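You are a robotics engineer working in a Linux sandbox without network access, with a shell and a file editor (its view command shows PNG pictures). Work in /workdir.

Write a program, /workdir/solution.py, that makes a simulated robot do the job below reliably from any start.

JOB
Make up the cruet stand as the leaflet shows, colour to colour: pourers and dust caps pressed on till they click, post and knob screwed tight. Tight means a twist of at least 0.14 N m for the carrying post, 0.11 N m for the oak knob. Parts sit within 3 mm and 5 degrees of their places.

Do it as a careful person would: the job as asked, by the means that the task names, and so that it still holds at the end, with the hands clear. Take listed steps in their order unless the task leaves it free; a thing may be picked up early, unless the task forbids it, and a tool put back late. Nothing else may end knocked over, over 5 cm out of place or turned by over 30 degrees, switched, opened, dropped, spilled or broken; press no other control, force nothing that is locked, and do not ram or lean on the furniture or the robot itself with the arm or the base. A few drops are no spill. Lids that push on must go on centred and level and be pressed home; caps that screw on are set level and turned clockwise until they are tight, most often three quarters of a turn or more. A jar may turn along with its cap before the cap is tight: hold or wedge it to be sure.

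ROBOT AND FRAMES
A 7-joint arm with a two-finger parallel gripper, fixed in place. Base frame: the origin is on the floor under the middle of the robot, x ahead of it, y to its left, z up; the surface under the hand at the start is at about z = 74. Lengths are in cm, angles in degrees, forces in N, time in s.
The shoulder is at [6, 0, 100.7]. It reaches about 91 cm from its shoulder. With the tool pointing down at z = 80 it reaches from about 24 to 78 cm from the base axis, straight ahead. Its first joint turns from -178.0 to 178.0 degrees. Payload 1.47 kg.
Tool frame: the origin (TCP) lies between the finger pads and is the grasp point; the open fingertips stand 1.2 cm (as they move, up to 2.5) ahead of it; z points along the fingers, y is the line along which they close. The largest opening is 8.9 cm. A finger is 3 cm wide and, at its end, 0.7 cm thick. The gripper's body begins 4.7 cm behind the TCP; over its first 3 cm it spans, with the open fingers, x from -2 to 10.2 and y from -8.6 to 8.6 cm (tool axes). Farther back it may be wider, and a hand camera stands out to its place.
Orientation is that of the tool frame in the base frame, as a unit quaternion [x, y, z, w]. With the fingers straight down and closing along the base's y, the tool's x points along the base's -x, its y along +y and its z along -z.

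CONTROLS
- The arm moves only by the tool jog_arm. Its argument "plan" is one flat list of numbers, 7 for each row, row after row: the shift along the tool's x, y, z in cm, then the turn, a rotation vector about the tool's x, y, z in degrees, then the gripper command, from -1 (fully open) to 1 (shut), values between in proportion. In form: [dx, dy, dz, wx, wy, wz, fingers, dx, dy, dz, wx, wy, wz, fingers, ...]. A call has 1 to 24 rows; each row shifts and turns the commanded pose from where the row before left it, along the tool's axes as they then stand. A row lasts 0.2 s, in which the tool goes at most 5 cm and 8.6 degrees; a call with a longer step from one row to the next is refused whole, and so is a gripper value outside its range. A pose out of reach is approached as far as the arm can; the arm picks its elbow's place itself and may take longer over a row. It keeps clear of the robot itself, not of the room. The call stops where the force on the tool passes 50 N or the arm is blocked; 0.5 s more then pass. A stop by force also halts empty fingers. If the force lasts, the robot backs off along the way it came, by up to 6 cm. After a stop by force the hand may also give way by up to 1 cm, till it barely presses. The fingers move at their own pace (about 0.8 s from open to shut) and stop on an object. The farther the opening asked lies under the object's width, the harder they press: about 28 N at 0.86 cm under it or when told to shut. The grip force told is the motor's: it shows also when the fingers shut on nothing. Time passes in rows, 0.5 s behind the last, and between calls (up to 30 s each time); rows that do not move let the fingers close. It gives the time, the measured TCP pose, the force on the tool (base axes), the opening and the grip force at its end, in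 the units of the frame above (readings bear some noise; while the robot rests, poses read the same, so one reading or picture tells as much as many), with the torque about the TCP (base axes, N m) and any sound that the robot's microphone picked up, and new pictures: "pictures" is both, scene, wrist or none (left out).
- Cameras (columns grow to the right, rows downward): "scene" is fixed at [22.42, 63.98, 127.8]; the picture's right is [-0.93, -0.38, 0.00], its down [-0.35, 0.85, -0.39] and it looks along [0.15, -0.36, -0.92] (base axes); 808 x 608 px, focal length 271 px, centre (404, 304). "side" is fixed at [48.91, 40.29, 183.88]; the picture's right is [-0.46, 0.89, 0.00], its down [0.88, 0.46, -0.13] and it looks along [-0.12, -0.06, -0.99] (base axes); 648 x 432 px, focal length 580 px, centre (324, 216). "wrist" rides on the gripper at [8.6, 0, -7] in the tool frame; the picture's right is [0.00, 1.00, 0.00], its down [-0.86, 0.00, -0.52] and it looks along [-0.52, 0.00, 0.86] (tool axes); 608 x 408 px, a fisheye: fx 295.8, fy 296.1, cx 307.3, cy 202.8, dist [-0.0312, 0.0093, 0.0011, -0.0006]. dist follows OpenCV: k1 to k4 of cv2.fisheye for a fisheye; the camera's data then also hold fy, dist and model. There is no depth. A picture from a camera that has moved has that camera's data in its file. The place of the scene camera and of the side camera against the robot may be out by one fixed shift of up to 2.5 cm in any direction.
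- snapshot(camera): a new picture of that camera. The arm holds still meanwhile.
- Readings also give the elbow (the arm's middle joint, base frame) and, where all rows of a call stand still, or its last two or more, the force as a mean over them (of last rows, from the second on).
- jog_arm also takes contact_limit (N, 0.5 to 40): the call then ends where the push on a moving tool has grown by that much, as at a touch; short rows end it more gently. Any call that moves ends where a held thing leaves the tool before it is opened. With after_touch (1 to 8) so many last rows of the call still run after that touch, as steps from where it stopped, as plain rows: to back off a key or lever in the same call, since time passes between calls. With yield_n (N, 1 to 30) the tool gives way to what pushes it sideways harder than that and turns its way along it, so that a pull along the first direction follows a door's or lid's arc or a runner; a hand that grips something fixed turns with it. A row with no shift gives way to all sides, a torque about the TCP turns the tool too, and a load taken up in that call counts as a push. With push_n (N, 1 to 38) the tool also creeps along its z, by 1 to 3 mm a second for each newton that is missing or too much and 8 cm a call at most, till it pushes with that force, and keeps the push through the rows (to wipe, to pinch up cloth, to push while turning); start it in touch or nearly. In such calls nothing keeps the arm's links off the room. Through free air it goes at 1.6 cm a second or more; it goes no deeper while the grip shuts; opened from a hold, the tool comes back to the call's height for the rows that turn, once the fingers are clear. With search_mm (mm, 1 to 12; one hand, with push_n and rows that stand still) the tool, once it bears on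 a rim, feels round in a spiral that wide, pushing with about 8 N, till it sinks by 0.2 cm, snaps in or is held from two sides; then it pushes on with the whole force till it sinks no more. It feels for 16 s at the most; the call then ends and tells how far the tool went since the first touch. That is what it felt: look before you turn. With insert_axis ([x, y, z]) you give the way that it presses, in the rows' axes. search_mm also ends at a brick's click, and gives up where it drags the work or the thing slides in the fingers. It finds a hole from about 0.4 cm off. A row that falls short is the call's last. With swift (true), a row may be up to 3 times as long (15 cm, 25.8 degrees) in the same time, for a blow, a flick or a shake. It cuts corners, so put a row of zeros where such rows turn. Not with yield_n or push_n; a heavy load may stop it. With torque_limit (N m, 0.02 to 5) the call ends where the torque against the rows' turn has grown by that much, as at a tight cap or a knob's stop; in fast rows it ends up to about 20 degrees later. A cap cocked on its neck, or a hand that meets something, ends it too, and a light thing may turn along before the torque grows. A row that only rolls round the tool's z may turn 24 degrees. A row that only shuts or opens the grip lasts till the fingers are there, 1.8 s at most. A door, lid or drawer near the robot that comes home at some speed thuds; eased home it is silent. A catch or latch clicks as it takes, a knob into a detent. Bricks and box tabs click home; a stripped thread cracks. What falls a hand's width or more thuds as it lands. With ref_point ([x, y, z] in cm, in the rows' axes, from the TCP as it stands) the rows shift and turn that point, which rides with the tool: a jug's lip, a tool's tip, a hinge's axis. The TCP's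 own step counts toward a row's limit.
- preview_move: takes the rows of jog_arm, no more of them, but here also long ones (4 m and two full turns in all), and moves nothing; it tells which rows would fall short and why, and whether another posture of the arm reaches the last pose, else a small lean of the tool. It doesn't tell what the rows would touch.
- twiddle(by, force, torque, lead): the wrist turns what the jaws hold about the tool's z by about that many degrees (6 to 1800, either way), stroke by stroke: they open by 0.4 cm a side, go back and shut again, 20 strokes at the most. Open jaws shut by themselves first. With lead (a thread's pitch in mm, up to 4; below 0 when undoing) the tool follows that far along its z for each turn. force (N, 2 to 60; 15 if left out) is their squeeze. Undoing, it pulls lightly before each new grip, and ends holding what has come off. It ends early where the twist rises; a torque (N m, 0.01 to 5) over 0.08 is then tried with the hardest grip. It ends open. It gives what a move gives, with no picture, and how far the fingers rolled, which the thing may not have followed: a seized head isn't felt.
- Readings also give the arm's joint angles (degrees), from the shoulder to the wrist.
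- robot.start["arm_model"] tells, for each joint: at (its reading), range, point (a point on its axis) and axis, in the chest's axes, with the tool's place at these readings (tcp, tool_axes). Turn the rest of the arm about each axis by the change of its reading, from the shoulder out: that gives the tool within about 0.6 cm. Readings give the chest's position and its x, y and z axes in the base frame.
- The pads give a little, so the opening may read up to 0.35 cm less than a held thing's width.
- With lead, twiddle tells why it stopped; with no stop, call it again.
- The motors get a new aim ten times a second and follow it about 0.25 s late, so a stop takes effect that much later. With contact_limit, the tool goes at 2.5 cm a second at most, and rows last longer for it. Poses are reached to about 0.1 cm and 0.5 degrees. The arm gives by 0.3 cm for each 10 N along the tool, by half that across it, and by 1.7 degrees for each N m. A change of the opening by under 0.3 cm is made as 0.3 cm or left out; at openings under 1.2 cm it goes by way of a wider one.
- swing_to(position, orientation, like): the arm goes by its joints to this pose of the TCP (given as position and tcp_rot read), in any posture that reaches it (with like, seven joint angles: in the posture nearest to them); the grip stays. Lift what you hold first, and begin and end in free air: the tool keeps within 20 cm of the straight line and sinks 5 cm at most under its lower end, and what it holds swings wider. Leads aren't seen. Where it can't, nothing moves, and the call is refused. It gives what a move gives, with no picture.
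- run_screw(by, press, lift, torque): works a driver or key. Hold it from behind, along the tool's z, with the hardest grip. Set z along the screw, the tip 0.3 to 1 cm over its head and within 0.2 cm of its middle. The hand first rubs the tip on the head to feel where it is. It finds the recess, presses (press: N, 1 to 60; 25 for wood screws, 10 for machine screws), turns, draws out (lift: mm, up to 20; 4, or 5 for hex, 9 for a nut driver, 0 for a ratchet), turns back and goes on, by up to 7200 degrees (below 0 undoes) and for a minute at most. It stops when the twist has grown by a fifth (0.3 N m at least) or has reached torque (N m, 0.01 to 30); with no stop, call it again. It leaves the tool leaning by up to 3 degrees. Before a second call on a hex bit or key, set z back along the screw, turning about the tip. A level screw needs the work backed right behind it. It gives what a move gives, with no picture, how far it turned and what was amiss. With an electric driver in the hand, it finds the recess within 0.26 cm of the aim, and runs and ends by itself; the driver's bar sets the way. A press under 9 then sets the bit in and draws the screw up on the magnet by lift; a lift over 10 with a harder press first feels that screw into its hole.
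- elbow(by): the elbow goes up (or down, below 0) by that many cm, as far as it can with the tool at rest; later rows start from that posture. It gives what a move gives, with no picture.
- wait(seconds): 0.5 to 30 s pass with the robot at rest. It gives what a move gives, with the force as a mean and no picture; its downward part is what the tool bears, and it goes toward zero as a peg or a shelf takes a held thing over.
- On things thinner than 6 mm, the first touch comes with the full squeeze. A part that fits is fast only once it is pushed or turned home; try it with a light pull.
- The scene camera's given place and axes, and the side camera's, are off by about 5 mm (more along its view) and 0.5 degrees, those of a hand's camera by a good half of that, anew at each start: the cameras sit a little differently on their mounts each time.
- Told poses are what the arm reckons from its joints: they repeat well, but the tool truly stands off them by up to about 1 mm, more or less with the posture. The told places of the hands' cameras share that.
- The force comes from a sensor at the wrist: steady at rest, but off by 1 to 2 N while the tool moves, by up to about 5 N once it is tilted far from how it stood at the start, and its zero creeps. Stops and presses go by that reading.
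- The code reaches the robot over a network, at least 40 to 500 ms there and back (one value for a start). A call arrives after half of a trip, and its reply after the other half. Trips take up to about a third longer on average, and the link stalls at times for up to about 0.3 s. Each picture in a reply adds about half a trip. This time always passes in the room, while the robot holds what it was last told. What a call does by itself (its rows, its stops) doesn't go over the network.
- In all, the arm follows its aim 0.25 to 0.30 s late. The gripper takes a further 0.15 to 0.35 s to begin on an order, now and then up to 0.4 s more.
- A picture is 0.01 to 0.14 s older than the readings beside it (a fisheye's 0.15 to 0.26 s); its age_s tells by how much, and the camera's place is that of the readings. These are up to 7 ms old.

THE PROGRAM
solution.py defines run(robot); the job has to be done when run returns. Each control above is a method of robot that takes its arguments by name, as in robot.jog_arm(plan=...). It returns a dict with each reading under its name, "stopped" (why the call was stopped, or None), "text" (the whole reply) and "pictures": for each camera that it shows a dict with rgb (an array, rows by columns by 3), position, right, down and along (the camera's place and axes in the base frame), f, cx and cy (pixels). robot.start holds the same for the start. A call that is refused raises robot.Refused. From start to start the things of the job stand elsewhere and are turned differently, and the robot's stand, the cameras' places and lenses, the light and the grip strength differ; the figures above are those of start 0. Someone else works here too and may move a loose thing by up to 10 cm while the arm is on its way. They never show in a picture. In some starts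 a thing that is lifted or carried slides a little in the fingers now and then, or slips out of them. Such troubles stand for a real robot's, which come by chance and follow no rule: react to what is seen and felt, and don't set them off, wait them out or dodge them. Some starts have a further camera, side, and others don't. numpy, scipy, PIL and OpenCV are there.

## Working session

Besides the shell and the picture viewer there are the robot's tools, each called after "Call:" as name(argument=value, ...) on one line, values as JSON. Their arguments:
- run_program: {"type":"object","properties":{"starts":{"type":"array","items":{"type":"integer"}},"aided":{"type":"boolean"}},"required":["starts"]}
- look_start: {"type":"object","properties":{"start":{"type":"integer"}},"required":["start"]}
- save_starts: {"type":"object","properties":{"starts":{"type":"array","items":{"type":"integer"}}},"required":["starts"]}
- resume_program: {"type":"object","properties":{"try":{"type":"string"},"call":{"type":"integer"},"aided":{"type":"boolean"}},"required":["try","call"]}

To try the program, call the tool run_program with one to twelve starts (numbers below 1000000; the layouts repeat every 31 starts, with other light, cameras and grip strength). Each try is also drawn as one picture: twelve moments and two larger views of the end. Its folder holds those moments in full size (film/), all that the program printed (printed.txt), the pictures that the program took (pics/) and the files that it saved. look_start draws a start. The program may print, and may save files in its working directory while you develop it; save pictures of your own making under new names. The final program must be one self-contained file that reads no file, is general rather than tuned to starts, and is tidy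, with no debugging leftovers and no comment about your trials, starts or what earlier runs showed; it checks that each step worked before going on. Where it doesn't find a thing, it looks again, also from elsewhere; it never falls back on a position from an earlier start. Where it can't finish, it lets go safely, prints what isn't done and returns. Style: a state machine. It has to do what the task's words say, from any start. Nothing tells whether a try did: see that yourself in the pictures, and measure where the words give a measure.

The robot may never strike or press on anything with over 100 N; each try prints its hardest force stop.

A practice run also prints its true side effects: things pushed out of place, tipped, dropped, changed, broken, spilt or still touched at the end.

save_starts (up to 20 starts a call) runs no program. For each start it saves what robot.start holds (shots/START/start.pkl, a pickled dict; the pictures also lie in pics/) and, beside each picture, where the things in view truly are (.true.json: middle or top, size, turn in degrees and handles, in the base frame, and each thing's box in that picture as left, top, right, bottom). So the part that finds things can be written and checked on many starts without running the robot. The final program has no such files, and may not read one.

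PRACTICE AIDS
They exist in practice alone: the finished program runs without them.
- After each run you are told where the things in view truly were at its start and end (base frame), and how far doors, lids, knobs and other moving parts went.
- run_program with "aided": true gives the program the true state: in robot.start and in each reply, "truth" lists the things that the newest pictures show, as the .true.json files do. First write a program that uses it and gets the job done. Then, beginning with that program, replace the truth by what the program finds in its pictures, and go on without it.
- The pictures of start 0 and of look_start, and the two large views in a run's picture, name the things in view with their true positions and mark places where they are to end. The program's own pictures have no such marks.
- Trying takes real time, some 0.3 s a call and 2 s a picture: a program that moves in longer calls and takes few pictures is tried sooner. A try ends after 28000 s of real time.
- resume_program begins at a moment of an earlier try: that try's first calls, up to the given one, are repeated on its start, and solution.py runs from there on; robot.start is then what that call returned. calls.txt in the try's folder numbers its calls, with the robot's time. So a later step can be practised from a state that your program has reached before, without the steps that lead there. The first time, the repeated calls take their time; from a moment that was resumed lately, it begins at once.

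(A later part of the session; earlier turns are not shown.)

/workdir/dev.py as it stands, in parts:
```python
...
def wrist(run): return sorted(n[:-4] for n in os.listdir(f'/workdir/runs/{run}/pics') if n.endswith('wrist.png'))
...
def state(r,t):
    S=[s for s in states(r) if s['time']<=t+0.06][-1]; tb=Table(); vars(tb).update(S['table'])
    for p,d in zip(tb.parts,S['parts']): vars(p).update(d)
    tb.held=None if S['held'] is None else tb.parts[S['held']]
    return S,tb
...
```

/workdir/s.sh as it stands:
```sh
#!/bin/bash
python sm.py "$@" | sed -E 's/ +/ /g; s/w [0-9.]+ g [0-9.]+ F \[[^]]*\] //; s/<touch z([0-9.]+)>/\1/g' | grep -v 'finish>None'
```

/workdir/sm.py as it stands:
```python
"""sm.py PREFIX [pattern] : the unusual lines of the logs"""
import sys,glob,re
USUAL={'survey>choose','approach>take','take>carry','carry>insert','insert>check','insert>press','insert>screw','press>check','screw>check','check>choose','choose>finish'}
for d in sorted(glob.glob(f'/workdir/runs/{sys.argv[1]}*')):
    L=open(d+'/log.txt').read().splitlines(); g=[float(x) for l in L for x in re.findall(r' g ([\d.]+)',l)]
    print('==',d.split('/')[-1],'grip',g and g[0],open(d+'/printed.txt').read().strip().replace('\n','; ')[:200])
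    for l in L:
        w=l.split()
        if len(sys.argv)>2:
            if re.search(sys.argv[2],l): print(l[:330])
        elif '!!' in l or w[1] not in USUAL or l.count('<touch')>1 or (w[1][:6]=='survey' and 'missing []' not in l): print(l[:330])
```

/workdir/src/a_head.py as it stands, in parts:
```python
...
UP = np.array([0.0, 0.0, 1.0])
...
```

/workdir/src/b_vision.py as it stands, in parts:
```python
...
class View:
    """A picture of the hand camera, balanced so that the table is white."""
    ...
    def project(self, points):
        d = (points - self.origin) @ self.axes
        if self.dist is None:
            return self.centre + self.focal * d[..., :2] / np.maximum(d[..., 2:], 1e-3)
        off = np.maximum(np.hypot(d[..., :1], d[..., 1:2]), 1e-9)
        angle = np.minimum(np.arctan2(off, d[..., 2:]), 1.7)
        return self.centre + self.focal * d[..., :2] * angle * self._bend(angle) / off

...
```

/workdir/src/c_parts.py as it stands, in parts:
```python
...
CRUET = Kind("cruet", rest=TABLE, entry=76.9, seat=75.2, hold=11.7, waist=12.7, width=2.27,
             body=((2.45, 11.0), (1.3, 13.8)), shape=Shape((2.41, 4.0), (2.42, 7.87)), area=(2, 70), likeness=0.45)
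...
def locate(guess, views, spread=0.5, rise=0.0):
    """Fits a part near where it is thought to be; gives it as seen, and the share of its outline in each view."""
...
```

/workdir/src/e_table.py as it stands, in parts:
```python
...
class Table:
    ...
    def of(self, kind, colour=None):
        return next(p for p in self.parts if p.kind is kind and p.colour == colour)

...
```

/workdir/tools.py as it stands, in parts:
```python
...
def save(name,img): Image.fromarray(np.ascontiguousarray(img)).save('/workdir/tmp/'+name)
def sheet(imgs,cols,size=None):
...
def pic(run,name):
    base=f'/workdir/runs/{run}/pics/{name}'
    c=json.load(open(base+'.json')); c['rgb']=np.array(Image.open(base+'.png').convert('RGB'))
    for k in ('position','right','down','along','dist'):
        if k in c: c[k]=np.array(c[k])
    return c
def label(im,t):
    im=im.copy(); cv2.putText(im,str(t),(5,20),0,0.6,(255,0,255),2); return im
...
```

```bash
cd /workdir; ./s.sh 030 | sed -E 's/ q3 -?[0-9]+ n[0-9]+ cpu[0-9]+//; s/; Not done.*//; s/<thud[^>]*>/thud/' | cut -c1-190
```

```text
== 030_start43 grip 22.2 
t0 FAKE-SLIDE post 0.68
t75.1 carry>insert post foot [50.59 36.22 80.13] err [ 0.15 0.04 -0.73] tilt 0 !! aim [0. 0.] tw 0.0 P 0
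t83.9 insert>screw post foot [50.34 36.3 77.93] err [ 0.17 0.11 -0.73] tilt 0 !! 96.22
t264.4 insert>check cruet (blue) foot [46.99 30.61 75.2 ] err [ 0.1 0.02 -0. ] tilt 0 90.6 89.48
t378.6 insert>check cruet (yellow) foot [56.19 32.87 75.22] err [-0.01 0.04 -0.02] tilt 0 91.01 90.98 91.09 91.0 89.83
t382.3 check>inspect cruet (yellow) err [ 0.31 0.1 -0. ] tilt 0 !! <sits [0. 0. 0.] [0.] !!>
t406.3 inspect>choose cruet (yellow) foot [55.99 32.8 75.2 ] err [ 0.31 0.1 -0. ] tilt 0 !! <sits [ 0.18 -0.02 -0.18] [0.64 0.57 0.48 0.5 ]>
t0 FAKE-SLIDE pourer (green) 0.66
t547.6 carry>insert pourer (green) foot [53.77 41.96 90.97] err [ 0.04 0.15 -0.57] tilt 0 !! aim [0.1 0.05] tw -30.0 P 0 <see_held [-0.21 0.01 -0.13 -1.72] [0.24]>
t556.2 insert>press pourer (green) foot [54.06 41.99 87.99] err [ 0.05 0.12 -0.69] tilt 0 !! 91.7
t567.6 press>check pourer (green) foot [54.13 42.02 87.83] err [ 0.13 0.13 -0.63] tilt 0 !! <snap F16.9 z91.54>
t0 FORCED-SLIP pourer (yellow) [55.68 3.96 78.72] place [56.22 32.81 87.2 ]
t632.9 carry pourer (yellow) EXC !! Slipped() [55.62 5.43 87.13 3.04 -0.11] [0.0, -0.3, 0.1] 0.0
t637.8 slipped>inspect pourer (yellow) foot [55.6 5.44 74. ] err [ 0.1 -1.44 1.4 ] tilt 0 !!
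t659.5 inspect>choose pourer (yellow) foot [55.63 3.88 75.75] err [ 0.07 0.12 -0.35] tilt 0 !!
t665.3 approach>inspect pourer (yellow) pitch 0 twist 0 cost 3.8 foot [55.63 3.88 75.75] err [ 0.07 0.12 -0.35] tilt 0 !!
t683.4 inspect>take pourer (yellow) foot [55.61 3.91 75.77] err [ 0.09 0.09 -0.37] tilt 0 !!
t697.4 take>carry pourer (yellow) foot [55.6 3.88 79.05] err [ 0.08 0.03 -0.35] tilt 1 !!
t701.7 carry>insert pourer (yellow) foot [56.21 32.87 90.9 ] err [ 0.19 -0.08 -0.4 ] tilt 1 !! aim [0.04 0.01] tw 30.0 P 0 <see_held [-0.13 0.14 0.58 2.21] [0.57]>
t708.3 insert>press pourer (yellow) foot [56.2 32.9 87.71] err [ 0.1 -0.01 -0.41] tilt 0 !! 92.0
t718.4 press>check pourer (yellow) foot [56.26 32.96 87.55] err [ 0.18 -0.03 -0.35] tilt 0 !! <snap F15.4 z91.84>
t0 FORCED-SLIP pourer (red) [44.69 39.79 89.62] place [44.83 39.75 87.2 ]
t754.7 slipped>inspect pourer (red) foot [44.83 39.75 87.2 ] err [-0.03 0.05 0.1 ] tilt 0
t773.6 inspect>take pourer (red) foot [44.83 39.75 87.2 ] err [-0.03 0.05 0.1 ] tilt 0
t0 FAKE-SLIDE cap (blue) 0.75
t1016.1 insert>carry cap (blue) foot [46.76 30.32 96.42] 96.13 96.14 96.13 96.11 96.13 96.12 96.11 96.14 96.13 96.15 96.14 96.13 96.14 96.13 <touch z96.14
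t1208.8 insert>park cap (blue) foot [46.77 30.23 96.43] 96.14 96.14 96.12 96.12 96.12 96.1 96.12 96.14 96.12 96.14 96.14 96.13 96.13 96.12 96.13 
t1219.3 park>inspect cap (blue) foot [68.07 1.12 74. ] 76.95
t1236.6 inspect>take cap (blue) foot [68.04 1.05 74. ] 
t0 FORCED-SLIP cap (red) [39.57 25.74 89.02] place [44.76 39.73 93. ]
t1328.3 carry cap (red) EXC !! Slipped() [39.57 27.05 94.14 20.8 0.15] [0.5, -0.4, 0.0] 0.0 thud
t1333.2 slipped>inspect cap (red) foot [39.58 27.06 74. ] err [-0.08 -0.16 0. ] tilt 0
t1351.1 inspect>take cap (red) foot [39.38 26.81 74. ] err [0.12 0.09 0. ] tilt 0
t1470.0 insert>screw knob foot [50.47 36.38 96.44] 101.16 101.13 101.23 100.65
== 030_start44 grip 27.7 Stopping: collar (blue): too many goes to get it in
t0 FAKE-SLIDE post 0.92
t75.0 carry>insert post foot [ 4.12 61.17 80.09] err [ 0. -0.14 -0.99] tilt 0 !! aim [0. 0.] tw 0.0 P 8
t244.4 insert>carry post foot [ 4.46 60.71 80.2 ] err [-0.11 -0.03 -1. ] tilt 0 !! 96.38 96.4 96.41 96.41 96.4 96.4 96.42 96.46 96.46 96.45 96.45 96.44 96.48 <touch
t246.2 carry>insert post foot [ 4.04 60.93 80.23] err [-0.1 -0.05 -1.02] tilt 1 !! aim [0. 0.] tw 0.0 P 8
t415.4 insert>park post foot [ 4.32 60.57 80.19] err [ 0.01 -0.07 -0.98] tilt 1 !! 97.45 97.45 96.49 97.45 96.48 97.25 96.48 97.2 97.47 97.45 96.47 96.47 97.48 <touc
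t423.1 park>inspect post foot [ 3.72 46.54 74. ] err [-0.12 0.16 0. ] tilt 0 93.26
t439.5 inspect>take post foot [ 3.72 46.54 74. ] err [-0.12 0.16 0. ] tilt 0
t476.4 insert>screw post foot [ 4.24 60.58 77.19] err [-0.08 0.14 0.01] tilt 0 97.22 96.95 96.21
t0 FAKE-SLIDE cruet (green) 0.99
t607.8 carry>insert cruet (green) foot [-0.1 65.88 78.86] err [-0.01 -0.2 -0.96] tilt 1 !! aim [0. 0.] tw 0.0 P -0 <see_held [ 0.17 -0.02 0.48 0.65] [0.66]>
t613.1 insert>check cruet (green) foot [-0.16 66.06 76.16] err [-0.03 -0.26 -0.96] tilt 0 !! 89.41
t0 FAKE-SLIDE collar (blue) 0.9
t771.5 carry>park collar (blue) foot [ 8.42 55.82 90.99] err [-0.02 -0.12 -0.94] tilt 0 !! <see_held [-0.12 -0.07 0.52 -1.19] [0.09] !!>
t783.4 park>inspect collar (blue) foot [33.52 45.19 74. ] err [ 0.08 0.01 -0.05] tilt 0
t799.6 inspect>take collar (blue) foot [33.56 45.33 74. ] err [ 0.04 -0.13 -0.05] tilt 0
t827.1 insert>carry collar (blue) foot [ 8.39 55.78 91.05] err [ 0.01 -0.08 0. ] tilt 0
t837.6 insert>park collar (blue) foot [ 8.33 55.81 91.06] err [-0.03 -0.11 -0.01] tilt 0
t846.7 park>inspect collar (blue) foot [33.52 45.19 74. ] err [-0.02 -0.09 -0.05] tilt 0 76.56
t862.8 inspect>take collar (blue) foot [33.54 45.23 74. ] err [-0.04 -0.13 -0.05] tilt 0
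t889.9 insert>carry collar (blue) foot [ 8.38 55.76 91.05] err [ 0.02 -0.16 -0. ] tilt 0
t903.4 insert>park collar (blue) foot [ 8.38 55.71 91. ] err [ 0.02 -0.11 0.05] tilt 0
t912.0 park>inspect collar (blue) foot [33.52 45.19 74. ] err [-0.02 0.01 -0.05] tilt 0
t928.5 inspect>take collar (blue) foot [33.51 45.35 74. ] err [-0.01 -0.15 -0.05] tilt 0
t954.3 insert>carry collar (blue) foot [ 8.38 55.79 91.01] err [-0.09 -0.09 0.04] tilt 0
t965.8 insert collar (blue) EXC !! Trouble('collar (blue): too many goes to get it in') [ 8.39 55.68 93.63 0.14 0.01] [0.1, -0.4, -1.3] 3.92
== 030_start45 grip 28.2 Stopping: no room to take pourer (blue)
t0 FAKE-SLIDE post 0.53
t73.0 carry>insert post foot [ 2.32 50.84 80.3 ] err [-0.08 0.18 -0.5 ] tilt 0 !! aim [0. 0.] tw 0.0 P 4
t263.6 insert>carry post foot [ 2.43 50.42 80.25] err [-0.1 0.09 -0.65] tilt 1 !! 96.3 96.31 96.31 96.33 96.33 96.32 96.33 96.34 96.37 96.33 96.33 96.35 96.37 <to
t265.5 carry>insert post foot [ 2.52 50.7 80.18] err [-0.07 0.11 -0.58] tilt 1 !! aim [0. 0.] tw 0.0 P 4
t448.5 insert>park post foot [ 2.31 50.29 80.21] err [-0.09 -0.01 -0.71] tilt 1 !! 96.38 96.4 96.38 96.4 96.41 96.42 96.43 96.47 96.45 96.4 96.42 96.48 96.4 <touch z
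t457.9 park>inspect post foot [33.99 49.25 74. ] err [0.01 0.05 0. ] tilt 0 93.21
t474.8 inspect>take post foot [33.99 49.25 74. ] err [0.01 0.05 0. ] tilt 0
t0 FAKE-SLIDE cruet (green) 0.52
t633.5 carry>insert cruet (green) foot [-2.1 55.53 78.9 ] err [-0.01 0.05 -0.5 ] tilt 0 !! aim [0. 0.] tw -10.0 P -0 <see_held [0.11 0.04 0.31 0.46] [0.68]>
t643.3 insert>check cruet (green) foot [-2. 55.61 75.72] err [-0.01 0.09 -0.52] tilt 0 !! 89.5
t729.6 check>inspect cruet (blue) err [ 0. 0.12 -0. ] tilt 0 <sits [-0.02 0.04 -0.01] [0.25] !!>
t751.3 inspect>choose cruet (blue) foot [ 6.9 45.78 75.2 ] err [ 0. 0.12 -0. ] tilt 0 <sits [ 0.09 0.03 -0.2 ] [0.42 0.32 0.22 0.47]>
t0 FORCED-SLIP collar (red) [ 8.71 41.02 94.11] place [-2.45 46.16 86.4 ]
t809.2 carry collar (red) EXC !! Slipped() [ 8.04 41.31 97.46 19.6 -0.13] [0.1, 0.1, 0.0] 0.0 thud
t814.1 slipped>inspect collar (red) foot [ 8.03 41.32 74. ] err [ 0.17 -5.22 -0.05] tilt 180 !!
t831.3 inspect>choose collar (red) foot [ 8.23 35.98 74. ] err [-0.03 0.12 -0.05] tilt 180 !!
t836.6 approach>take collar (red) pitch 0 twist 30 cost 3.3 foot [ 8.21 36.05 74. ] err [-0.01 0.05 -0.05] tilt 180 !!
t843.2 take>carry collar (red) foot [ 8.23 36.01 76.04] err [-0.03 -0.01 0.01] tilt 180 !!
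t847.1 carry>insert collar (red) foot [-2.5 46.18 91.03] err [-0. 0.02 0.02] tilt 180 !! aim [-0.03 0.02] tw 20.0 P -0 <see_held [-0.08 0.01 0.03 1.19] [0.71]>
t858.0 insert>check collar (red) foot [-2.47 46.2 86.41] err [-0.03 0. 0.04] tilt 180 !! 88.93
t861.4 check>choose collar (red) err [-0.03 -0.03 -0.05] tilt 180 !! <sits [-0. -0.1 -0.03] [0.59]>
t0 FORCED-SLIP collar (yellow) [15.7 65.48 87.15] place [ 7.36 55.17 86.4 ]
t908.6 carry collar (yellow) EXC !! Slipped() [ 15.09 65.01 91.5 -56.5 8.54] [0.0, 0.5, -0.1] 0.0
t913.4 slipped>inspect collar (yellow) foot [14.87 65.22 74. ] err [-9.67 4.58 -0.05] tilt 0 !!
t928.9 inspect>choose collar (yellow) foot [ 5.26 69.67 74. ] err [-0.06 0.13 -0.05] tilt 0
t0 FAKE-SLIDE pourer (green) 0.81
t970.1 carry>insert pourer (green) foot [-2.01 55.54 91.03] err [-0.09 0.08 -0.83] tilt 0 !! aim [ 0.03 -0. ] tw 0.0 P -0 <see_held [-0.03 -0.01 -0.05 -0.13] [0.11]>
t978.1 insert>press pourer (green) foot [-2.02 55.62 88.15] err [ 0.02 0. -0.85] tilt 0 !! 91.7
t987.7 press>check pourer (green) foot [-2. 55.66 88.02] err [ 0. 0.09 -0.82] tilt 0 !! <snap F15.8 z91.57>
t0 FORCED-SLIP pourer (blue) [18.33 56.46 84.88] place [ 6.9 45.78 87.2 ]
t1086.8 carry pourer (blue) EXC !! Slipped() [17.26 55.59 93.14 -9.99 0. ] [-0.7, 0.0, -0.3] 0.0 thud
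t1091.8 slipped>inspect pourer (blue) foot [17.27 55.53 74. ] 
t1109.2 inspect>choose pourer (blue) foot [15.63 56.33 75.3 ] T90 Y142 
t1109.2 approach pourer (blue) EXC !! Trouble('no room to take pourer (blue)') [ 15.73 56.95 91.33 120.04 0.04] [-0.7, -0.3, -0.4] 8.89
== 030_start46 grip 23.2 Stopping: cruet (yellow): too many goes to find it
t0 FAKE-SLIDE post 0.54
t73.9 carry>insert post foot [24.02 51.2 80.07] err [ 0.13 0.18 -0.57] tilt 0 !! aim [0. 0.] tw 0.0 P -0
t240.1 insert>carry post foot [23.93 50.58 80.21] err [ 0.04 0.09 -0.61] tilt 0 !! 96.18 96.24 96.21 96.24 96.23 96.24 96.27 96.25 96.29 96.26 96.28 96.3 96.27 <tou
t241.8 carry>insert post foot [23.82 51.05 80.19] err [ 0.05 0.02 -0.69] tilt 0 !! aim [0. 0.] tw 0.0 P -0
t417.0 insert>park post foot [23.77 50.63 80.17] err [ 0.08 0.17 -0.77] tilt 1 !! 96.31 96.31 96.31 96.31 96.34 96.34 96.36 96.36 96.37 96.35 96.35 96.38 96.39 <to
t425.4 park>inspect post foot [36.76 37.64 74. ] err [0.24 0.16 0. ] tilt 0 93.21
t441.7 inspect>take post foot [36.76 37.64 74. ] err [0.24 0.16 0. ] tilt 0
t464.3 insert>screw post foot [23.97 50.68 77.23] err [ 0.08 0.33 -0.03] tilt 0 !! 96.2
t0 FORCED-SLIP cruet (yellow) [13.75 43.72 82.8 ] place [30.55 50.94 75.2 ]
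t617.0 carry cruet (yellow) EXC !! Slipped() [ 14.14 43.12 100.37 -0.46 0.04] [0.2, -0.1, 0.0] 0.0 thud
t621.4 slipped>inspect cruet (yellow) foot [14.05 43.17 74. ] err [ 2.25 -16.47 -4.5 ] tilt 90 !!
t637.5 inspect>search cruet (yellow) 
t657.7 search>choose cruet (yellow) 
t657.7 choose>search cruet (yellow) 
t677.3 search>choose cruet (yellow) 
t677.3 choose>search cruet (yellow) 
t695.1 search>choose cruet (yellow) 
t695.1 choose>search cruet (yellow) 
t714.4 search>choose cruet (yellow) 
t714.4 choose>search cruet (yellow) 
t732.7 search>choose cruet (yellow) 
t732.7 choose>search cruet (yellow) 
t751.6 search>choose cruet (yellow) 
t751.6 choose>search cruet (yellow) 
t769.7 search>choose cruet (yellow) 
t769.7 choose>search cruet (yellow) 
t769.7 search cruet (yellow) EXC !! Trouble('cruet (yellow): too many goes to find it') [ 43.6 18.81 108.02 0.31 34.76] [0.5, -0.3, 0.1] 8.88
== 030_start47 grip 28.2 
t0 FAKE-SLIDE post 0.56
t69.6 carry>insert post foot [46.12 6.28 80.13] err [-0.03 -0.02 -0.53] tilt 0 !! aim [0. 0.] tw 0.0 P -0
t77.7 insert>screw post foot [46.28 6.38 77.79] err [-0.11 0.05 -0.59] tilt 0 !! 96.29
t0 FAKE-SLIDE cruet (red) 0.93
t226.4 carry>insert cruet (red) foot [49.71 12.05 78.94] err [-0.01 0.02 -0.94] tilt 0 !! aim [0. 0.] tw -10.0 P 0 <see_held [0.16 0.06 0.65 0.44] [0.79]>
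t234.9 insert>check cruet (red) foot [49.74 12.03 76.11] err [-0.1 -0.01 -0.91] tilt 0 !! 89.43
t0 FORCED-SLIP collar (green) [52.37 -4.65 93.24] place [51.87 2.88 86.4 ]
t308.6 carry collar (green) EXC !! Slipped() [52.33 -3.13 96.37 -0.08 0.36] [0.9, 0.4, -0.1] 0.0 thud
t313.1 slipped>inspect collar (green) foot [52.32 -3.14 74. ] err [-0.12 -1.06 -0.05] tilt 0 !!
t329.1 inspect>choose collar (green) foot [52.28 -4.27 74. ] err [-0.08 0.07 -0.05] tilt 0
t0 FORCED-SLIP collar (blue) [33.3 7.11 91.91] place [40.5 9.85 86.4 ]
t378.4 carry collar (blue) EXC !! Slipped() [33.13 7.24 96.25 -8.89 8.19] [0.5, 0.4, -0.2] 0.0 thud
t382.8 slipped>inspect collar (blue) foot [33.44 7.37 74. ] err [-0.34 0.63 -0.05] tilt 0 !!
t399.4 inspect>take collar (blue) foot [33.17 7.96 74. ] err [-0.07 0.04 -0.05] tilt 0
t0 FAKE-SLIDE pourer (red) 0.51
t540.5 carry>insert pourer (red) foot [49.63 12.08 91.04] err [-0.13 0.04 -0.44] tilt 1 !! aim [0.06 0. ] tw -10.0 P -0 <see_held [-0. -0.04 0.5 -0.34] [0.29]>
t546.3 insert>press pourer (red) foot [49.75 12.07 87.84] err [-0.14 0.02 -0.44] tilt 1 !! 91.67
t552.4 press>check pourer (red) foot [49.85 12.1 87.69] err [-0.02 -0.01 -0.49] tilt 0 !! <snap F14.7 z91.52>
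t0 FORCED-SLIP cap (green) [44.28 -7.78 84.05] place [51.85 2.92 93. ]
t672.6 carry cap (green) EXC !! Slipped() [44.97 -6.9 89.31 27.66 -0.03] [0.5, 0.2, -0.4] 0.0 thud
t676.8 slipped>inspect cap (green) foot [44.96 -6.91 74. ] err [-0.06 -0.09 0. ] tilt 0
t693.8 inspect>take cap (green) foot [44.95 -6.97 74. ] err [-0.05 -0.03 0. ] tilt 0
t0 FORCED-SLIP knob [62.02 33.98 77.81] place [46.13 6.39 96. ]
t800.3 carry knob EXC !! Slipped() [61.24 32.87 83.79 -0.21 -0.05] [0.4, 0.4, -0.2] 0.0
t804.6 slipped>inspect knob foot [61.23 32.88 74. ] 
t820.6 inspect>choose knob foot [52.15 23.54 74.98] T71 Y58 
== 030_start48 grip 27.7 Stopping: no room to take pourer (yellow)
t0 FAKE-SLIDE post 0.9
t68.5 carry>insert post foot [ 5.66 55.56 80.22] err [ 0.03 0.13 -0.92] tilt 0 !! aim [0. 0.] tw 0.0 P 16
t220.4 insert>carry post foot [ 5.78 55.26 80.25] err [ 0.03 0.1 -0.95] tilt 1 !! 96.55 96.58 96.57 96.58 96.6 96.61 96.61 96.62 96.63 96.95 96.62 96.64 96.6 <tou
t222.2 carry>insert post foot [ 5.71 55.49 80.14] err [-0. 0.08 -0.94] tilt 0 !! aim [0. 0.] tw 0.0 P 16
t397.7 insert>park post foot [ 5.74 55.22 80.26] err [-0.09 0.21 -0.96] tilt 1 !! 96.62 96.65 96.63 96.64 96.64 96.62 96.65 96.88 96.65 96.64 96.61 96.63 96.62 <to
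t405.5 park>inspect post foot [21.45 50.38 74. ] err [0.05 0.22 0. ] tilt 0 93.71
t422.2 inspect>take post foot [21.45 50.38 74. ] err [0.05 0.22 0. ] tilt 0
t0 FAKE-SLIDE cruet (green) 0.69
t655.0 carry>insert cruet (green) foot [11.39 58.8 78.96] err [-0.07 0.07 -0.76] tilt 0 !! aim [0. 0.] tw 30.0 P 4 <see_held [0.18 0.04 0.25 0.77] [0.64]>
t662.8 insert>check cruet (green) foot [11.48 58.93 75.95] err [-0.01 0.07 -0.75] tilt 0 !! 89.54
t683.4 take>inspect collar (red) 
t701.5 inspect>choose collar (red) foot [27.9 54.18 74. ] err [ 0.1 0.12 -0.05] tilt 0
t0 FORCED-SLIP collar (red) [21.85 56.83 90.95] place [ 2.28 61.19 86.4 ]
t771.7 carry collar (red) EXC !! Slipped() [ 21.21 57.11 96.01 -70.11 0.25] [-0.2, 0.1, -0.4] 0.0 thud
t776.3 slipped>inspect collar (red) foot [21.2 57.12 74. ] err [ 0.2 -0.12 -0.05] tilt 0
t790.7 inspect>take collar (red) foot [21.33 56.86 74. ] err [ 0.07 0.14 -0.05] tilt 0
t954.5 approach>take pourer (yellow) pitch 4.0 twist 0 cost 4.6 foot [38.32 63.09 75.4 ] err [0.08 0.31 0. ] tilt 0 !!
t963.1 take>carry pourer (yellow) foot [38.34 63.04 78.61] err [ 0.14 0.36 -0.01] tilt 1 !!
t967.5 carry>insert pourer (yellow) foot [ 9.12 49.76 90.94] err [-0.02 0.34 -0.04] tilt 1 !! aim [ 0.02 -0.1 ] tw 0.0 P 4 <see_held [ 0.15 -0.02 0.11 1.49] [0.42]>
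t0 FORCED-SLIP pourer (yellow) [ 9.13 49.77 89.81] place [ 9.08 49.74 87.2 ]
t977.6 slipped>inspect pourer (yellow) foot [ 9.08 49.74 87.2 ] err [-0.68 1.76 0.5 ] tilt 40 !!
t993.6 inspect>take pourer (yellow) foot [ 9.08 49.74 87.2 ] err [-0.68 1.76 0.5 ] tilt 40 !!
t1007.0 take>carry pourer (yellow) foot [ 9.08 49.74 90.52] err [-0.18 1.66 0.58] tilt 39 !!
t1008.7 carry>insert pourer (yellow) foot [ 9.09 49.77 91. ] err [-0.19 1.73 0.6 ] tilt 39 !! aim [ 0.04 -0.07] tw 0.0 P 0 <see_held [ 0.22 -0.01 -0.03 -1.29] [0.33]>
t1018.0 insert>press pourer (yellow) foot [ 9.18 49.71 87.79] err [-0.18 1.69 0.61] tilt 39 !! 92.12
t1023.0 press>push pourer (yellow) foot [ 9.17 49.71 87.17] err [-0.17 1.9 0.53] tilt 48 !!
t1040.4 push>inspect pourer (yellow) F [-0.5, 0.0, -0.5] z 103.82
t1056.6 inspect>take pourer (yellow) foot [ 9.11 49.66 87.2 ] err [ -2.81 18.84 -15.5 ] tilt 90 !!
t1071.7 take>inspect pourer (yellow) 
t1091.8 inspect>search pourer (yellow) 
t1111.4 search>inspect pourer (yellow) foot [ 5.48 64.84 75.3 ] T90 Y77 err [0.01 0.16 0. ] tilt 90
t1128.8 inspect>take pourer (yellow) foot [ 5.52 64.84 75.3 ] T90 Y76 err [-0.08 0.17 0. ] tilt 90
t1128.8 take pourer (yellow) EXC !! Trouble('no room to take pourer (yellow)') [ 4.72 65.65 94.2 39.78 -0.1 ] [-0.6, 0.0, -0.5] 8.83
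== 030_start49 grip 28.0 Stopping: cap (blue): too many goes to reach it
t0 FAKE-SLIDE post 0.94
t75.3 carry>insert post foot [ 3.21 48.34 80.22] err [ 0.01 -0.02 -1.02] tilt 0 !! aim [0. 0.] tw 0.0 P 4
t256.4 insert>carry post foot [ 3.62 47.85 80.17] err [-0.03 0.15 -1.07] tilt 2 !! 96.32 96.32 96.32 96.31 96.33 96.3 96.33 96.33 96.35 96.33 96.34 96.35 96.34 <to
t258.3 carry>insert post foot [ 3.27 48.25 80.22] err [-0.06 0.21 -1.02] tilt 2 !! aim [0. 0.] tw 0.0 P 4
t432.6 insert>park post foot [ 3.17 47.91 80.22] err [ 0.09 0.01 -1.12] tilt 0 !! 97.38 97.38 97.36 97.36 97.22 97.11 97.37 97.13 96.38 97.25 97.37 97.36 96.4 <to
t441.2 park>inspect post foot [32.74 44.85 74. ] err [0.16 0.05 0. ] tilt 0 93.2
t458.0 inspect>take post foot [32.74 44.85 74. ] err [0.16 0.05 0. ] tilt 0
t0 FORCED-SLIP collar (green) [35.42 46.62 77.71] place [-0.34 53.81 86.4 ]
t735.9 carry collar (green) EXC !! Slipped() [34.03 46.74 81.79 0.07 -0.1 ] [-0.2, -0.2, 0.0] 0.0
t740.7 slipped>inspect collar (green) foot [34.01 46.71 74. ] err [ 1.09 -0.41 -0.05] tilt 0 !!
t757.2 inspect>choose collar (green) foot [35.13 46.36 74. ] err [-0.03 -0.06 -0.05] tilt 0
t779.2 carry>insert collar (green) foot [-0.4 53.83 91.11] err [ 0.1 -0.13 0.34] tilt 0 !! aim [ 0.01 -0.03] tw 0.0 P 0 <see_held [-0.21 0.09 -0.24 2.25] [0.6]>
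t786.7 insert>check collar (green) foot [-0.41 53.86 86.06] err [ 0.11 -0.06 0.39] tilt 0 !! 88.63
t0 FAKE-SLIDE collar (yellow) 0.86
t804.6 carry>insert collar (yellow) foot [ 8.82 51.85 90.91] err [-0.02 -0.05 -0.86] tilt 0 !! aim [0.08 0.06] tw 20.0 P 0 <see_held [-0.01 0. 0.84 0.5 ] [0.63]>
t814.3 insert>check collar (yellow) foot [ 8.77 51.82 87.25] err [ 0.03 -0.11 -0.9 ] tilt 0 !! 88.94
t0 FAKE-SLIDE collar (red) 0.72
t832.5 carry>insert collar (red) foot [-2.66 44.85 90.91] err [ 0.06 -0.05 -0.66] tilt 0 !! aim [ 0.05 -0.13] tw 30.0 P 0 <see_held [-0.05 0.02 0.67 0.9 ] [0.72]>
t838.8 insert>check collar (red) foot [-2.47 44.65 87.1 ] err [ 0.07 -0.04 -0.65] tilt 0 !! 88.98
t0 FORCED-SLIP pourer (blue) [ 6.7 42.59 89.94] place [ 6.59 42.56 87.2 ]
t896.1 slipped>inspect pourer (blue) foot [ 6.59 42.56 87.2 ] 
t912.4 inspect>take pourer (blue) foot [ 6.59 42.56 87.2 ] 
t0 FORCED-SLIP pourer (yellow) [ 8.7 51.65 89.74] place [ 8.74 51.74 87.2 ]
t976.5 slipped>inspect pourer (yellow) foot [ 8.74 51.74 87.2 ] err [0.06 0.06 0.1 ] tilt 0
t993.3 inspect>take pourer (yellow) foot [ 8.74 51.74 87.2 ] err [0.06 0.06 0.1 ] tilt 0
t1045.3 take pourer (green) EXC !! Slipped() [27.22 58.82 83.01 50.01 -0.34] [0.6, -0.5, 0.1] 0.72
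t1048.0 slipped>park pourer (green) foot [27.2 58.83 81.7 ] err [-0.49 -0.22 -3.1 ] tilt 9 !!
t1058.6 park>inspect pourer (green) foot [33.2 42.3 74. ] err [ 0. -0.1 0. ] tilt 0 81.43
t1076.2 inspect>take pourer (green) foot [33.24 42.26 74. ] err [-0.04 -0.06 0. ] tilt 0
t0 FORCED-SLIP pourer (red) [16.82 38.69 81.14] place [-2.52 44.78 87.2 ]
t1136.8 carry pourer (red) EXC !! Slipped() [16.34 37.23 88.55 0.17 0.07] [0.0, -0.3, 0.2] 0.0 thud
t1141.3 slipped>inspect pourer (red) foot [16.32 37.19 74. ] err [-6.32 -3.69 -2.3 ] tilt 90 !!
t1158.5 inspect>choose pourer (red) foot [12.95 35.62 75.3 ] T90 Y-143 err [-0.08 0.05 0. ] tilt 90
t1177.0 carry>park pourer (red) foot [12.91 35.67 77.31] err [-0.04 -0.1 -0.01] tilt 90
t1190.9 park>inspect pourer (red) foot [30.91 42.83 75.3 ] T90 Y-13 err [ 0.08 -0.72 0. ] tilt 90 !! 76.86
t1204.9 inspect>take pourer (red) foot [31.04 42.25 75.3 ] T90 Y-15 err [-0.01 0.01 0. ] tilt 90
t1243.0 insert>press pourer (red) foot [-2.54 44.71 87.49] err [ 0.04 0.09 -0.09] tilt 2 <!! short row 9 (row 9: the arm would meet the robot's body; short by 0.7 cm and 8.0 degrees)> 90.49
t1268.2 approach cap (blue) EXC !! Stuck("the arm doesn't get to where it has to go") [-9.03 38.78 96.96 59.07 69.27] [0.8, -1.5, 0.7] 3.25 <!! short row 3 (row 3: the arm would meet the rob
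t1281.8 approach cap (blue) EXC !! Stuck("the arm doesn't get to where it has to go") [-9.03 38.78 96.96 59.12 69.23] [0.7, -1.4, 0.7] 3.25 <!! short row 3 (row 3: the arm would meet the rob
t1295.5 approach cap (blue) EXC !! Stuck("the arm doesn't get to where it has to go") [-9.03 38.78 96.96 59.07 69.27] [0.7, -1.4, 0.8] 3.25 <!! short row 3 (row 3: the arm would meet the rob
t1309.3 approach cap (blue) EXC !! Stuck("the arm doesn't get to where it has to go") [-9.03 38.78 96.96 59.07 69.27] [0.7, -1.5, 0.8] 3.25 <!! short row 3 (row 3: the arm would meet the rob
t1323.1 approach cap (blue) EXC !! Stuck("the arm doesn't get to where it has to go") [-9.03 38.78 96.96 59.07 69.27] [0.6, -1.4, 0.8] 3.25 <!! short row 3 (row 3: the arm would meet the rob
t1337.1 approach cap (blue) EXC !! Stuck("the arm doesn't get to where it has to go") [-9.03 38.78 96.96 59.07 69.27] [0.6, -1.4, 0.8] 3.25 <!! short row 3 (row 3: the arm would meet the rob
t1351.9 approach cap (blue) EXC !! Stuck("the arm doesn't get to where it has to go") [-9.03 38.78 96.96 59.12 69.23] [0.7, -1.4, 0.8] 3.25 <!! short row 3 (row 3: the arm would meet the rob
t1366.1 approach cap (blue) EXC !! Stuck("the arm doesn't get to where it has to go") [-9.03 38.78 96.96 59.07 69.27] [0.7, -1.4, 0.9] 3.25 <!! short row 3 (row 3: the arm would meet the rob
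t1379.8 approach cap (blue) EXC !! Stuck("the arm doesn't get to where it has to go") [-9.03 38.78 96.96 59.07 69.27] [0.8, -1.6, 0.8] 3.25 <!! short row 3 (row 3: the arm would meet the rob
t1394.4 approach cap (blue) EXC !! Stuck("the arm doesn't get to where it has to go") [-9.03 38.78 96.96 59.07 69.27] [0.9, -1.4, 0.8] 3.25 <!! short row 3 (row 3: the arm would meet the rob
t1408.2 approach cap (blue) EXC !! Stuck("the arm doesn't get to where it has to go") [-9.03 38.78 96.96 59.07 69.27] [0.7, -1.5, 0.6] 3.25 <!! short row 3 (row 3: the arm would meet the rob
t1422.1 approach cap (blue) EXC !! Stuck("the arm doesn't get to where it has to go") [-9.03 38.78 96.96 59.07 69.27] [0.8, -1.2, 0.6] 3.25 <!! short row 3 (row 3: the arm would meet the rob
t1435.9 approach cap (blue) EXC !! Stuck("the arm doesn't get to where it has to go") [-9.03 38.78 96.96 59.07 69.27] [0.6, -1.3, 0.7] 3.25 <!! short row 3 (row 3: the arm would meet the rob
t1449.5 approach cap (blue) EXC !! Stuck("the arm doesn't get to where it has to go") [-9.03 38.78 96.96 59.07 69.27] [0.5, -1.2, 0.5] 3.25 <!! short row 3 (row 3: the arm would meet the rob
t1449.5 approach cap (blue) EXC !! Trouble('cap (blue): too many goes to reach it') [-9.03 38.78 96.96 59.07 69.27] [0.5, -1.2, 0.5] 3.25
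== 030_start50 grip 28.3 Stopping: no room to take collar (red)
t0 FORCED-SLIP collar (yellow) [ 51.58 -16.46 78.35] place [54.03 16.45 86.4 ]
t343.9 carry collar (yellow) EXC !! Slipped() [ 51.68 -14.92 82.71 1.61 0.17] [0.2, 0.1, -0.3] 0.0 <!! stopped in row 4: the held thing left the tool; the commanded pose is now the measured 
t348.5 slipped>inspect collar (yellow) foot [ 51.69 -14.94 74. ] err [ 0.81 -9.26 -0.05] tilt 0 !!
t364.8 inspect>choose collar (yellow) foot [ 52.48 -24.24 74. ] err [ 0.02 0.04 -0.05] tilt 0
t377.0 take>inspect collar (yellow) 77.23
t393.5 inspect>choose collar (yellow) foot [ 57.03 -21.16 74. ] err [ 0.07 0.06 -0.05] tilt 0
t0 FORCED-SLIP collar (red) [38.3 14.44 88.35] place [44.58 25.81 86.4 ]
t467.6 carry collar (red) EXC !! Slipped() [38.24 15.29 92.61 20.33 -0.11] [0.2, -0.2, -0.3] 0.0 thud
t472.0 slipped>inspect collar (red) foot [38.28 15.3 74. ] err [ 0.12 -0.5 -0.05] tilt 0 !!
t489.7 inspect>take collar (red) foot [38.28 14.74 74. ] err [ 0.12 0.06 -0.05] tilt 0
t489.7 take collar (red) EXC !! Trouble('no room to take collar (red)') [ 38.47 17.3 93.63 119.75 0.08] [0.2, 0.1, -0.3] 8.84
```

```bash
cd /workdir; grep -n 'cruet (blue)\|collar' runs/030_start44/log.txt | head -22 | sed -E 's/ +/ /g' | cut -c1-210; cat > tmp/v1.py <<'E'
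from dev import *
r='030_start44'
S,tb=state(r,771.5); p=tb.of(CRUET,'blue'); fix=S['arm']['fix']
out=[]
for n in wrist(r):
    v=View(pic(r,n),fix); q=v.project(p.foot+6*UP)
    if 0<q[0]<608 and 0<q[1]<408 and int(n[:3])>230: out.append((n[:3],round(float(locate(p,[v])[1][0]),2)))
print(out)
E
./p tmp/v1.py
```

```text
32:t676.7 approach>take cruet (blue) q3 78 n1 cpu0 pitch 0 twist 0 cost 3.1 foot [-23.34 45.49 74. ] err [ 0.04 -0.09 0. ] tilt 0
33:t683.7 take>carry cruet (blue) q3 75 n4 cpu0 w 2.24 g 27.9 F [0.3, -0.2, -3.2] foot [-23.41 45.62 76.06] err [ 0.07 -0.11 -0.06] tilt 1
34:t688.2 carry>insert cruet (blue) q3 74 n1 cpu0 w 2.24 g 28.3 F [0.1, 0.1, -3.3] foot [ 8.44 55.61 78.85] err [-0.02 -0.14 0.05] tilt 0 aim [0. 0.] tw 0.0 P -0 <see_held [ 0.07 -0.04 -0.03 0.13] [0.79]>
35:t695.8 insert>check cruet (blue) q3 72 n3 cpu0 w 2.24 g 27.2 F [-0.1, -0.3, -2.5] foot [ 8.36 55.78 75.22] err [-0.08 -0.07 -0.02] tilt 0 <touch z89.35>
36:t698.9 check>choose cruet (blue) q3 75 n2 cpu0 err [-0.08 -0.09 -0. ] tilt 0 <sits [-0.09 0.03 -0.08] [0.61]>
37:t707.4 approach>take collar (green) q3 -12 n3 cpu0 pitch 0 twist 0 cost 2.5 foot [35.08 41.84 74. ] err [ 0.02 -0.14 -0.05] tilt 0
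38:t714.0 take>carry collar (green) q3 -10 n3 cpu0 w 4.0 g 27.7 F [0.0, -0.2, -0.7] foot [35.11 41.85 75.99] err [-0.11 -0.05 -0.04] tilt 0
39:t719.1 carry>insert collar (green) q3 4 n1 cpu0 w 4.0 g 28.2 F [0.1, -0.3, -0.7] foot [-0.21 66.08 90.85] err [ 0.01 -0.18 0. ] tilt 0 aim [-0.11 -0.07] tw 0.0 P 0 <see_held [-0.07 0.02 0.09 0.95] [0.66]>
40:t727.1 insert>check collar (green) q3 5 n3 cpu0 w 4.0 g 27.9 F [0.0, -0.2, 0.1] foot [-0.22 66. 86.4 ] err [ 0.02 -0.1 0.05] tilt 0 <touch z88.95>
41:t730.2 check>choose collar (green) q3 5 n2 cpu0 err [-0.06 -0.15 -0.05] tilt 0 <sits [ 0. -0.01 -0.12] [0.59]>
42:t735.1 approach>take collar (yellow) q3 -4 n1 cpu0 pitch 0 twist 0 cost 2.6 foot [23.74 33.27 74. ] err [-0.04 -0.17 -0.05] tilt 0
43:t741.2 take>carry collar (yellow) q3 -3 n3 cpu0 w 3.84 g 27.8 F [0.2, -0.3, -0.5] foot [23.82 33.35 76.04] err [-0.12 -0.15 0.01] tilt 0
44:t746.0 carry>insert collar (yellow) q3 2 n1 cpu0 w 3.84 g 27.9 F [0.2, -0.6, -0.5] foot [ 9.4 65.26 91.02] err [-0.1 -0.16 0.03] tilt 0 aim [-0.02 -0.03] tw 20.0 P -0 <see_held [-0.06 -0.06 0. 1.07] [0.63]>
45:t754.0 insert>check collar (yellow) q3 0 n3 cpu0 w 3.84 g 27.6 F [0.2, -0.7, 0.1] foot [ 9.23 65.12 86.39] err [-0.13 -0.13 0.06] tilt 0 <touch z88.89>
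46:t757.1 check>choose collar (yellow) q3 1 n2 cpu0 err [-0.16 -0.16 -0.05] tilt 0 <sits [-0.07 -0. -0.04] [0.52]>
47:t760.9 approach>take collar (blue) q3 -6 n1 cpu0 pitch 0 twist 20 cost 3.3 foot [26.47 46.54 74. ] err [-0.07 -0.14 -0.05] tilt 0
48:t767.5 take>carry collar (blue) q3 -7 n3 cpu0 w 3.96 g 28.2 F [-0.1, -0.4, -0.8] foot [26.47 46.54 76.02] err [-0.07 -0.04 0.03] tilt 0
49:t0 FAKE-SLIDE collar (blue) 0.9
50:t771.5 carry>park collar (blue) q3 3 n1 cpu0 w 3.96 g 28.0 F [0.2, -0.6, -0.5] foot [ 8.42 55.82 90.99] err [-0.02 -0.12 -0.94] tilt 0 !! <see_held [-0.12 -0.07 0.52 -1.19] [0.09] !!>
51:t783.4 park>inspect collar (blue) q3 -7 n4 cpu0 foot [33.52 45.19 74. ] err [ 0.08 0.01 -0.05] tilt 0
52:t799.6 inspect>take collar (blue) q3 -20 n4 cpu1 foot [33.56 45.33 74. ] err [ 0.04 -0.13 -0.05] tilt 0
53:t814.3 take>carry collar (blue) q3 -1 n7 cpu0 w 3.96 g 27.9 F [-0.2, -0.3, -0.6] foot [33.52 45.32 76.07] err [-0.12 -0.12 -0.02] tilt 1
[('310', 0.32), ('311', 0.02), ('313', 0.04), ('314', 0.39), ('315', 0.07), ('320', 0.02), ('348', 0.05), ('351', 0.05), ('355', 0.02), ('359', 0.06), ('367', 0.02), ('374', 0.08), ('377', 0.03), ('382', 0.05), ('386', 0.02), ('387', 0.09), ('392', 0.3), ('398', 0.6), ('405', 0.26), ('411', 0.23), ('416', 0.26), ('421', 0.54), ('422', 0.8), ('427', 0.64), ('434', 0.0), ('435', 0.0), ('444', 0.06), ('448', 0.06), ('459', 0.0), ('460', 0.0), ('465', 0.05), ('472', 0.07), ('486', 0.0), ('487', 0.0), ('493', 0.06), ('499', 0.07)]
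```

```bash
cd /workdir; cat > tmp/v2.py <<'E'
from dev import *
r='030_start44'
N=[n for n in wrist(r) if 421<=int(n[:3])<=436]; print(N)
for n in N:
    c=pic(r,n); print(n,c['position'].round(1))
save('a.png',sheet([label(pic(r,n)['rgb'],n) for n in N[:6]],3,(456,306)))
E
./p tmp/v2.py; awk '$2>766 && $2<800' runs/030_start44/calls.txt | tr '\n' ';'
```

```text
['421_wrist', '422_wrist', '427_wrist', '431_wrist', '432_wrist', '433_wrist', '434_wrist', '435_wrist']
421_wrist [ 12.6  73.1 102. ]
422_wrist [32.2 52.8 89.5]
427_wrist [ 8.8 64.6 99.7]
431_wrist [38.  52.7 89.7]
432_wrist [26.9 45.8 92.7]
433_wrist [32.7 51.9 92.7]
434_wrist [39.7 47.5 92.6]
435_wrist [36.9 39.6 92.6]
376 766.5 s jog_arm;377 767.5 s jog_arm;378 771.5 s jog_arm;379 775.6 s jog_arm;380 780.5 s jog_arm;381 781.7 s jog_arm;382 783.4 s jog_arm;383 788.2 s jog_arm;384 792.0 s jog_arm;385 795.8 s jog_arm;386 799.6 s jog_arm;
```

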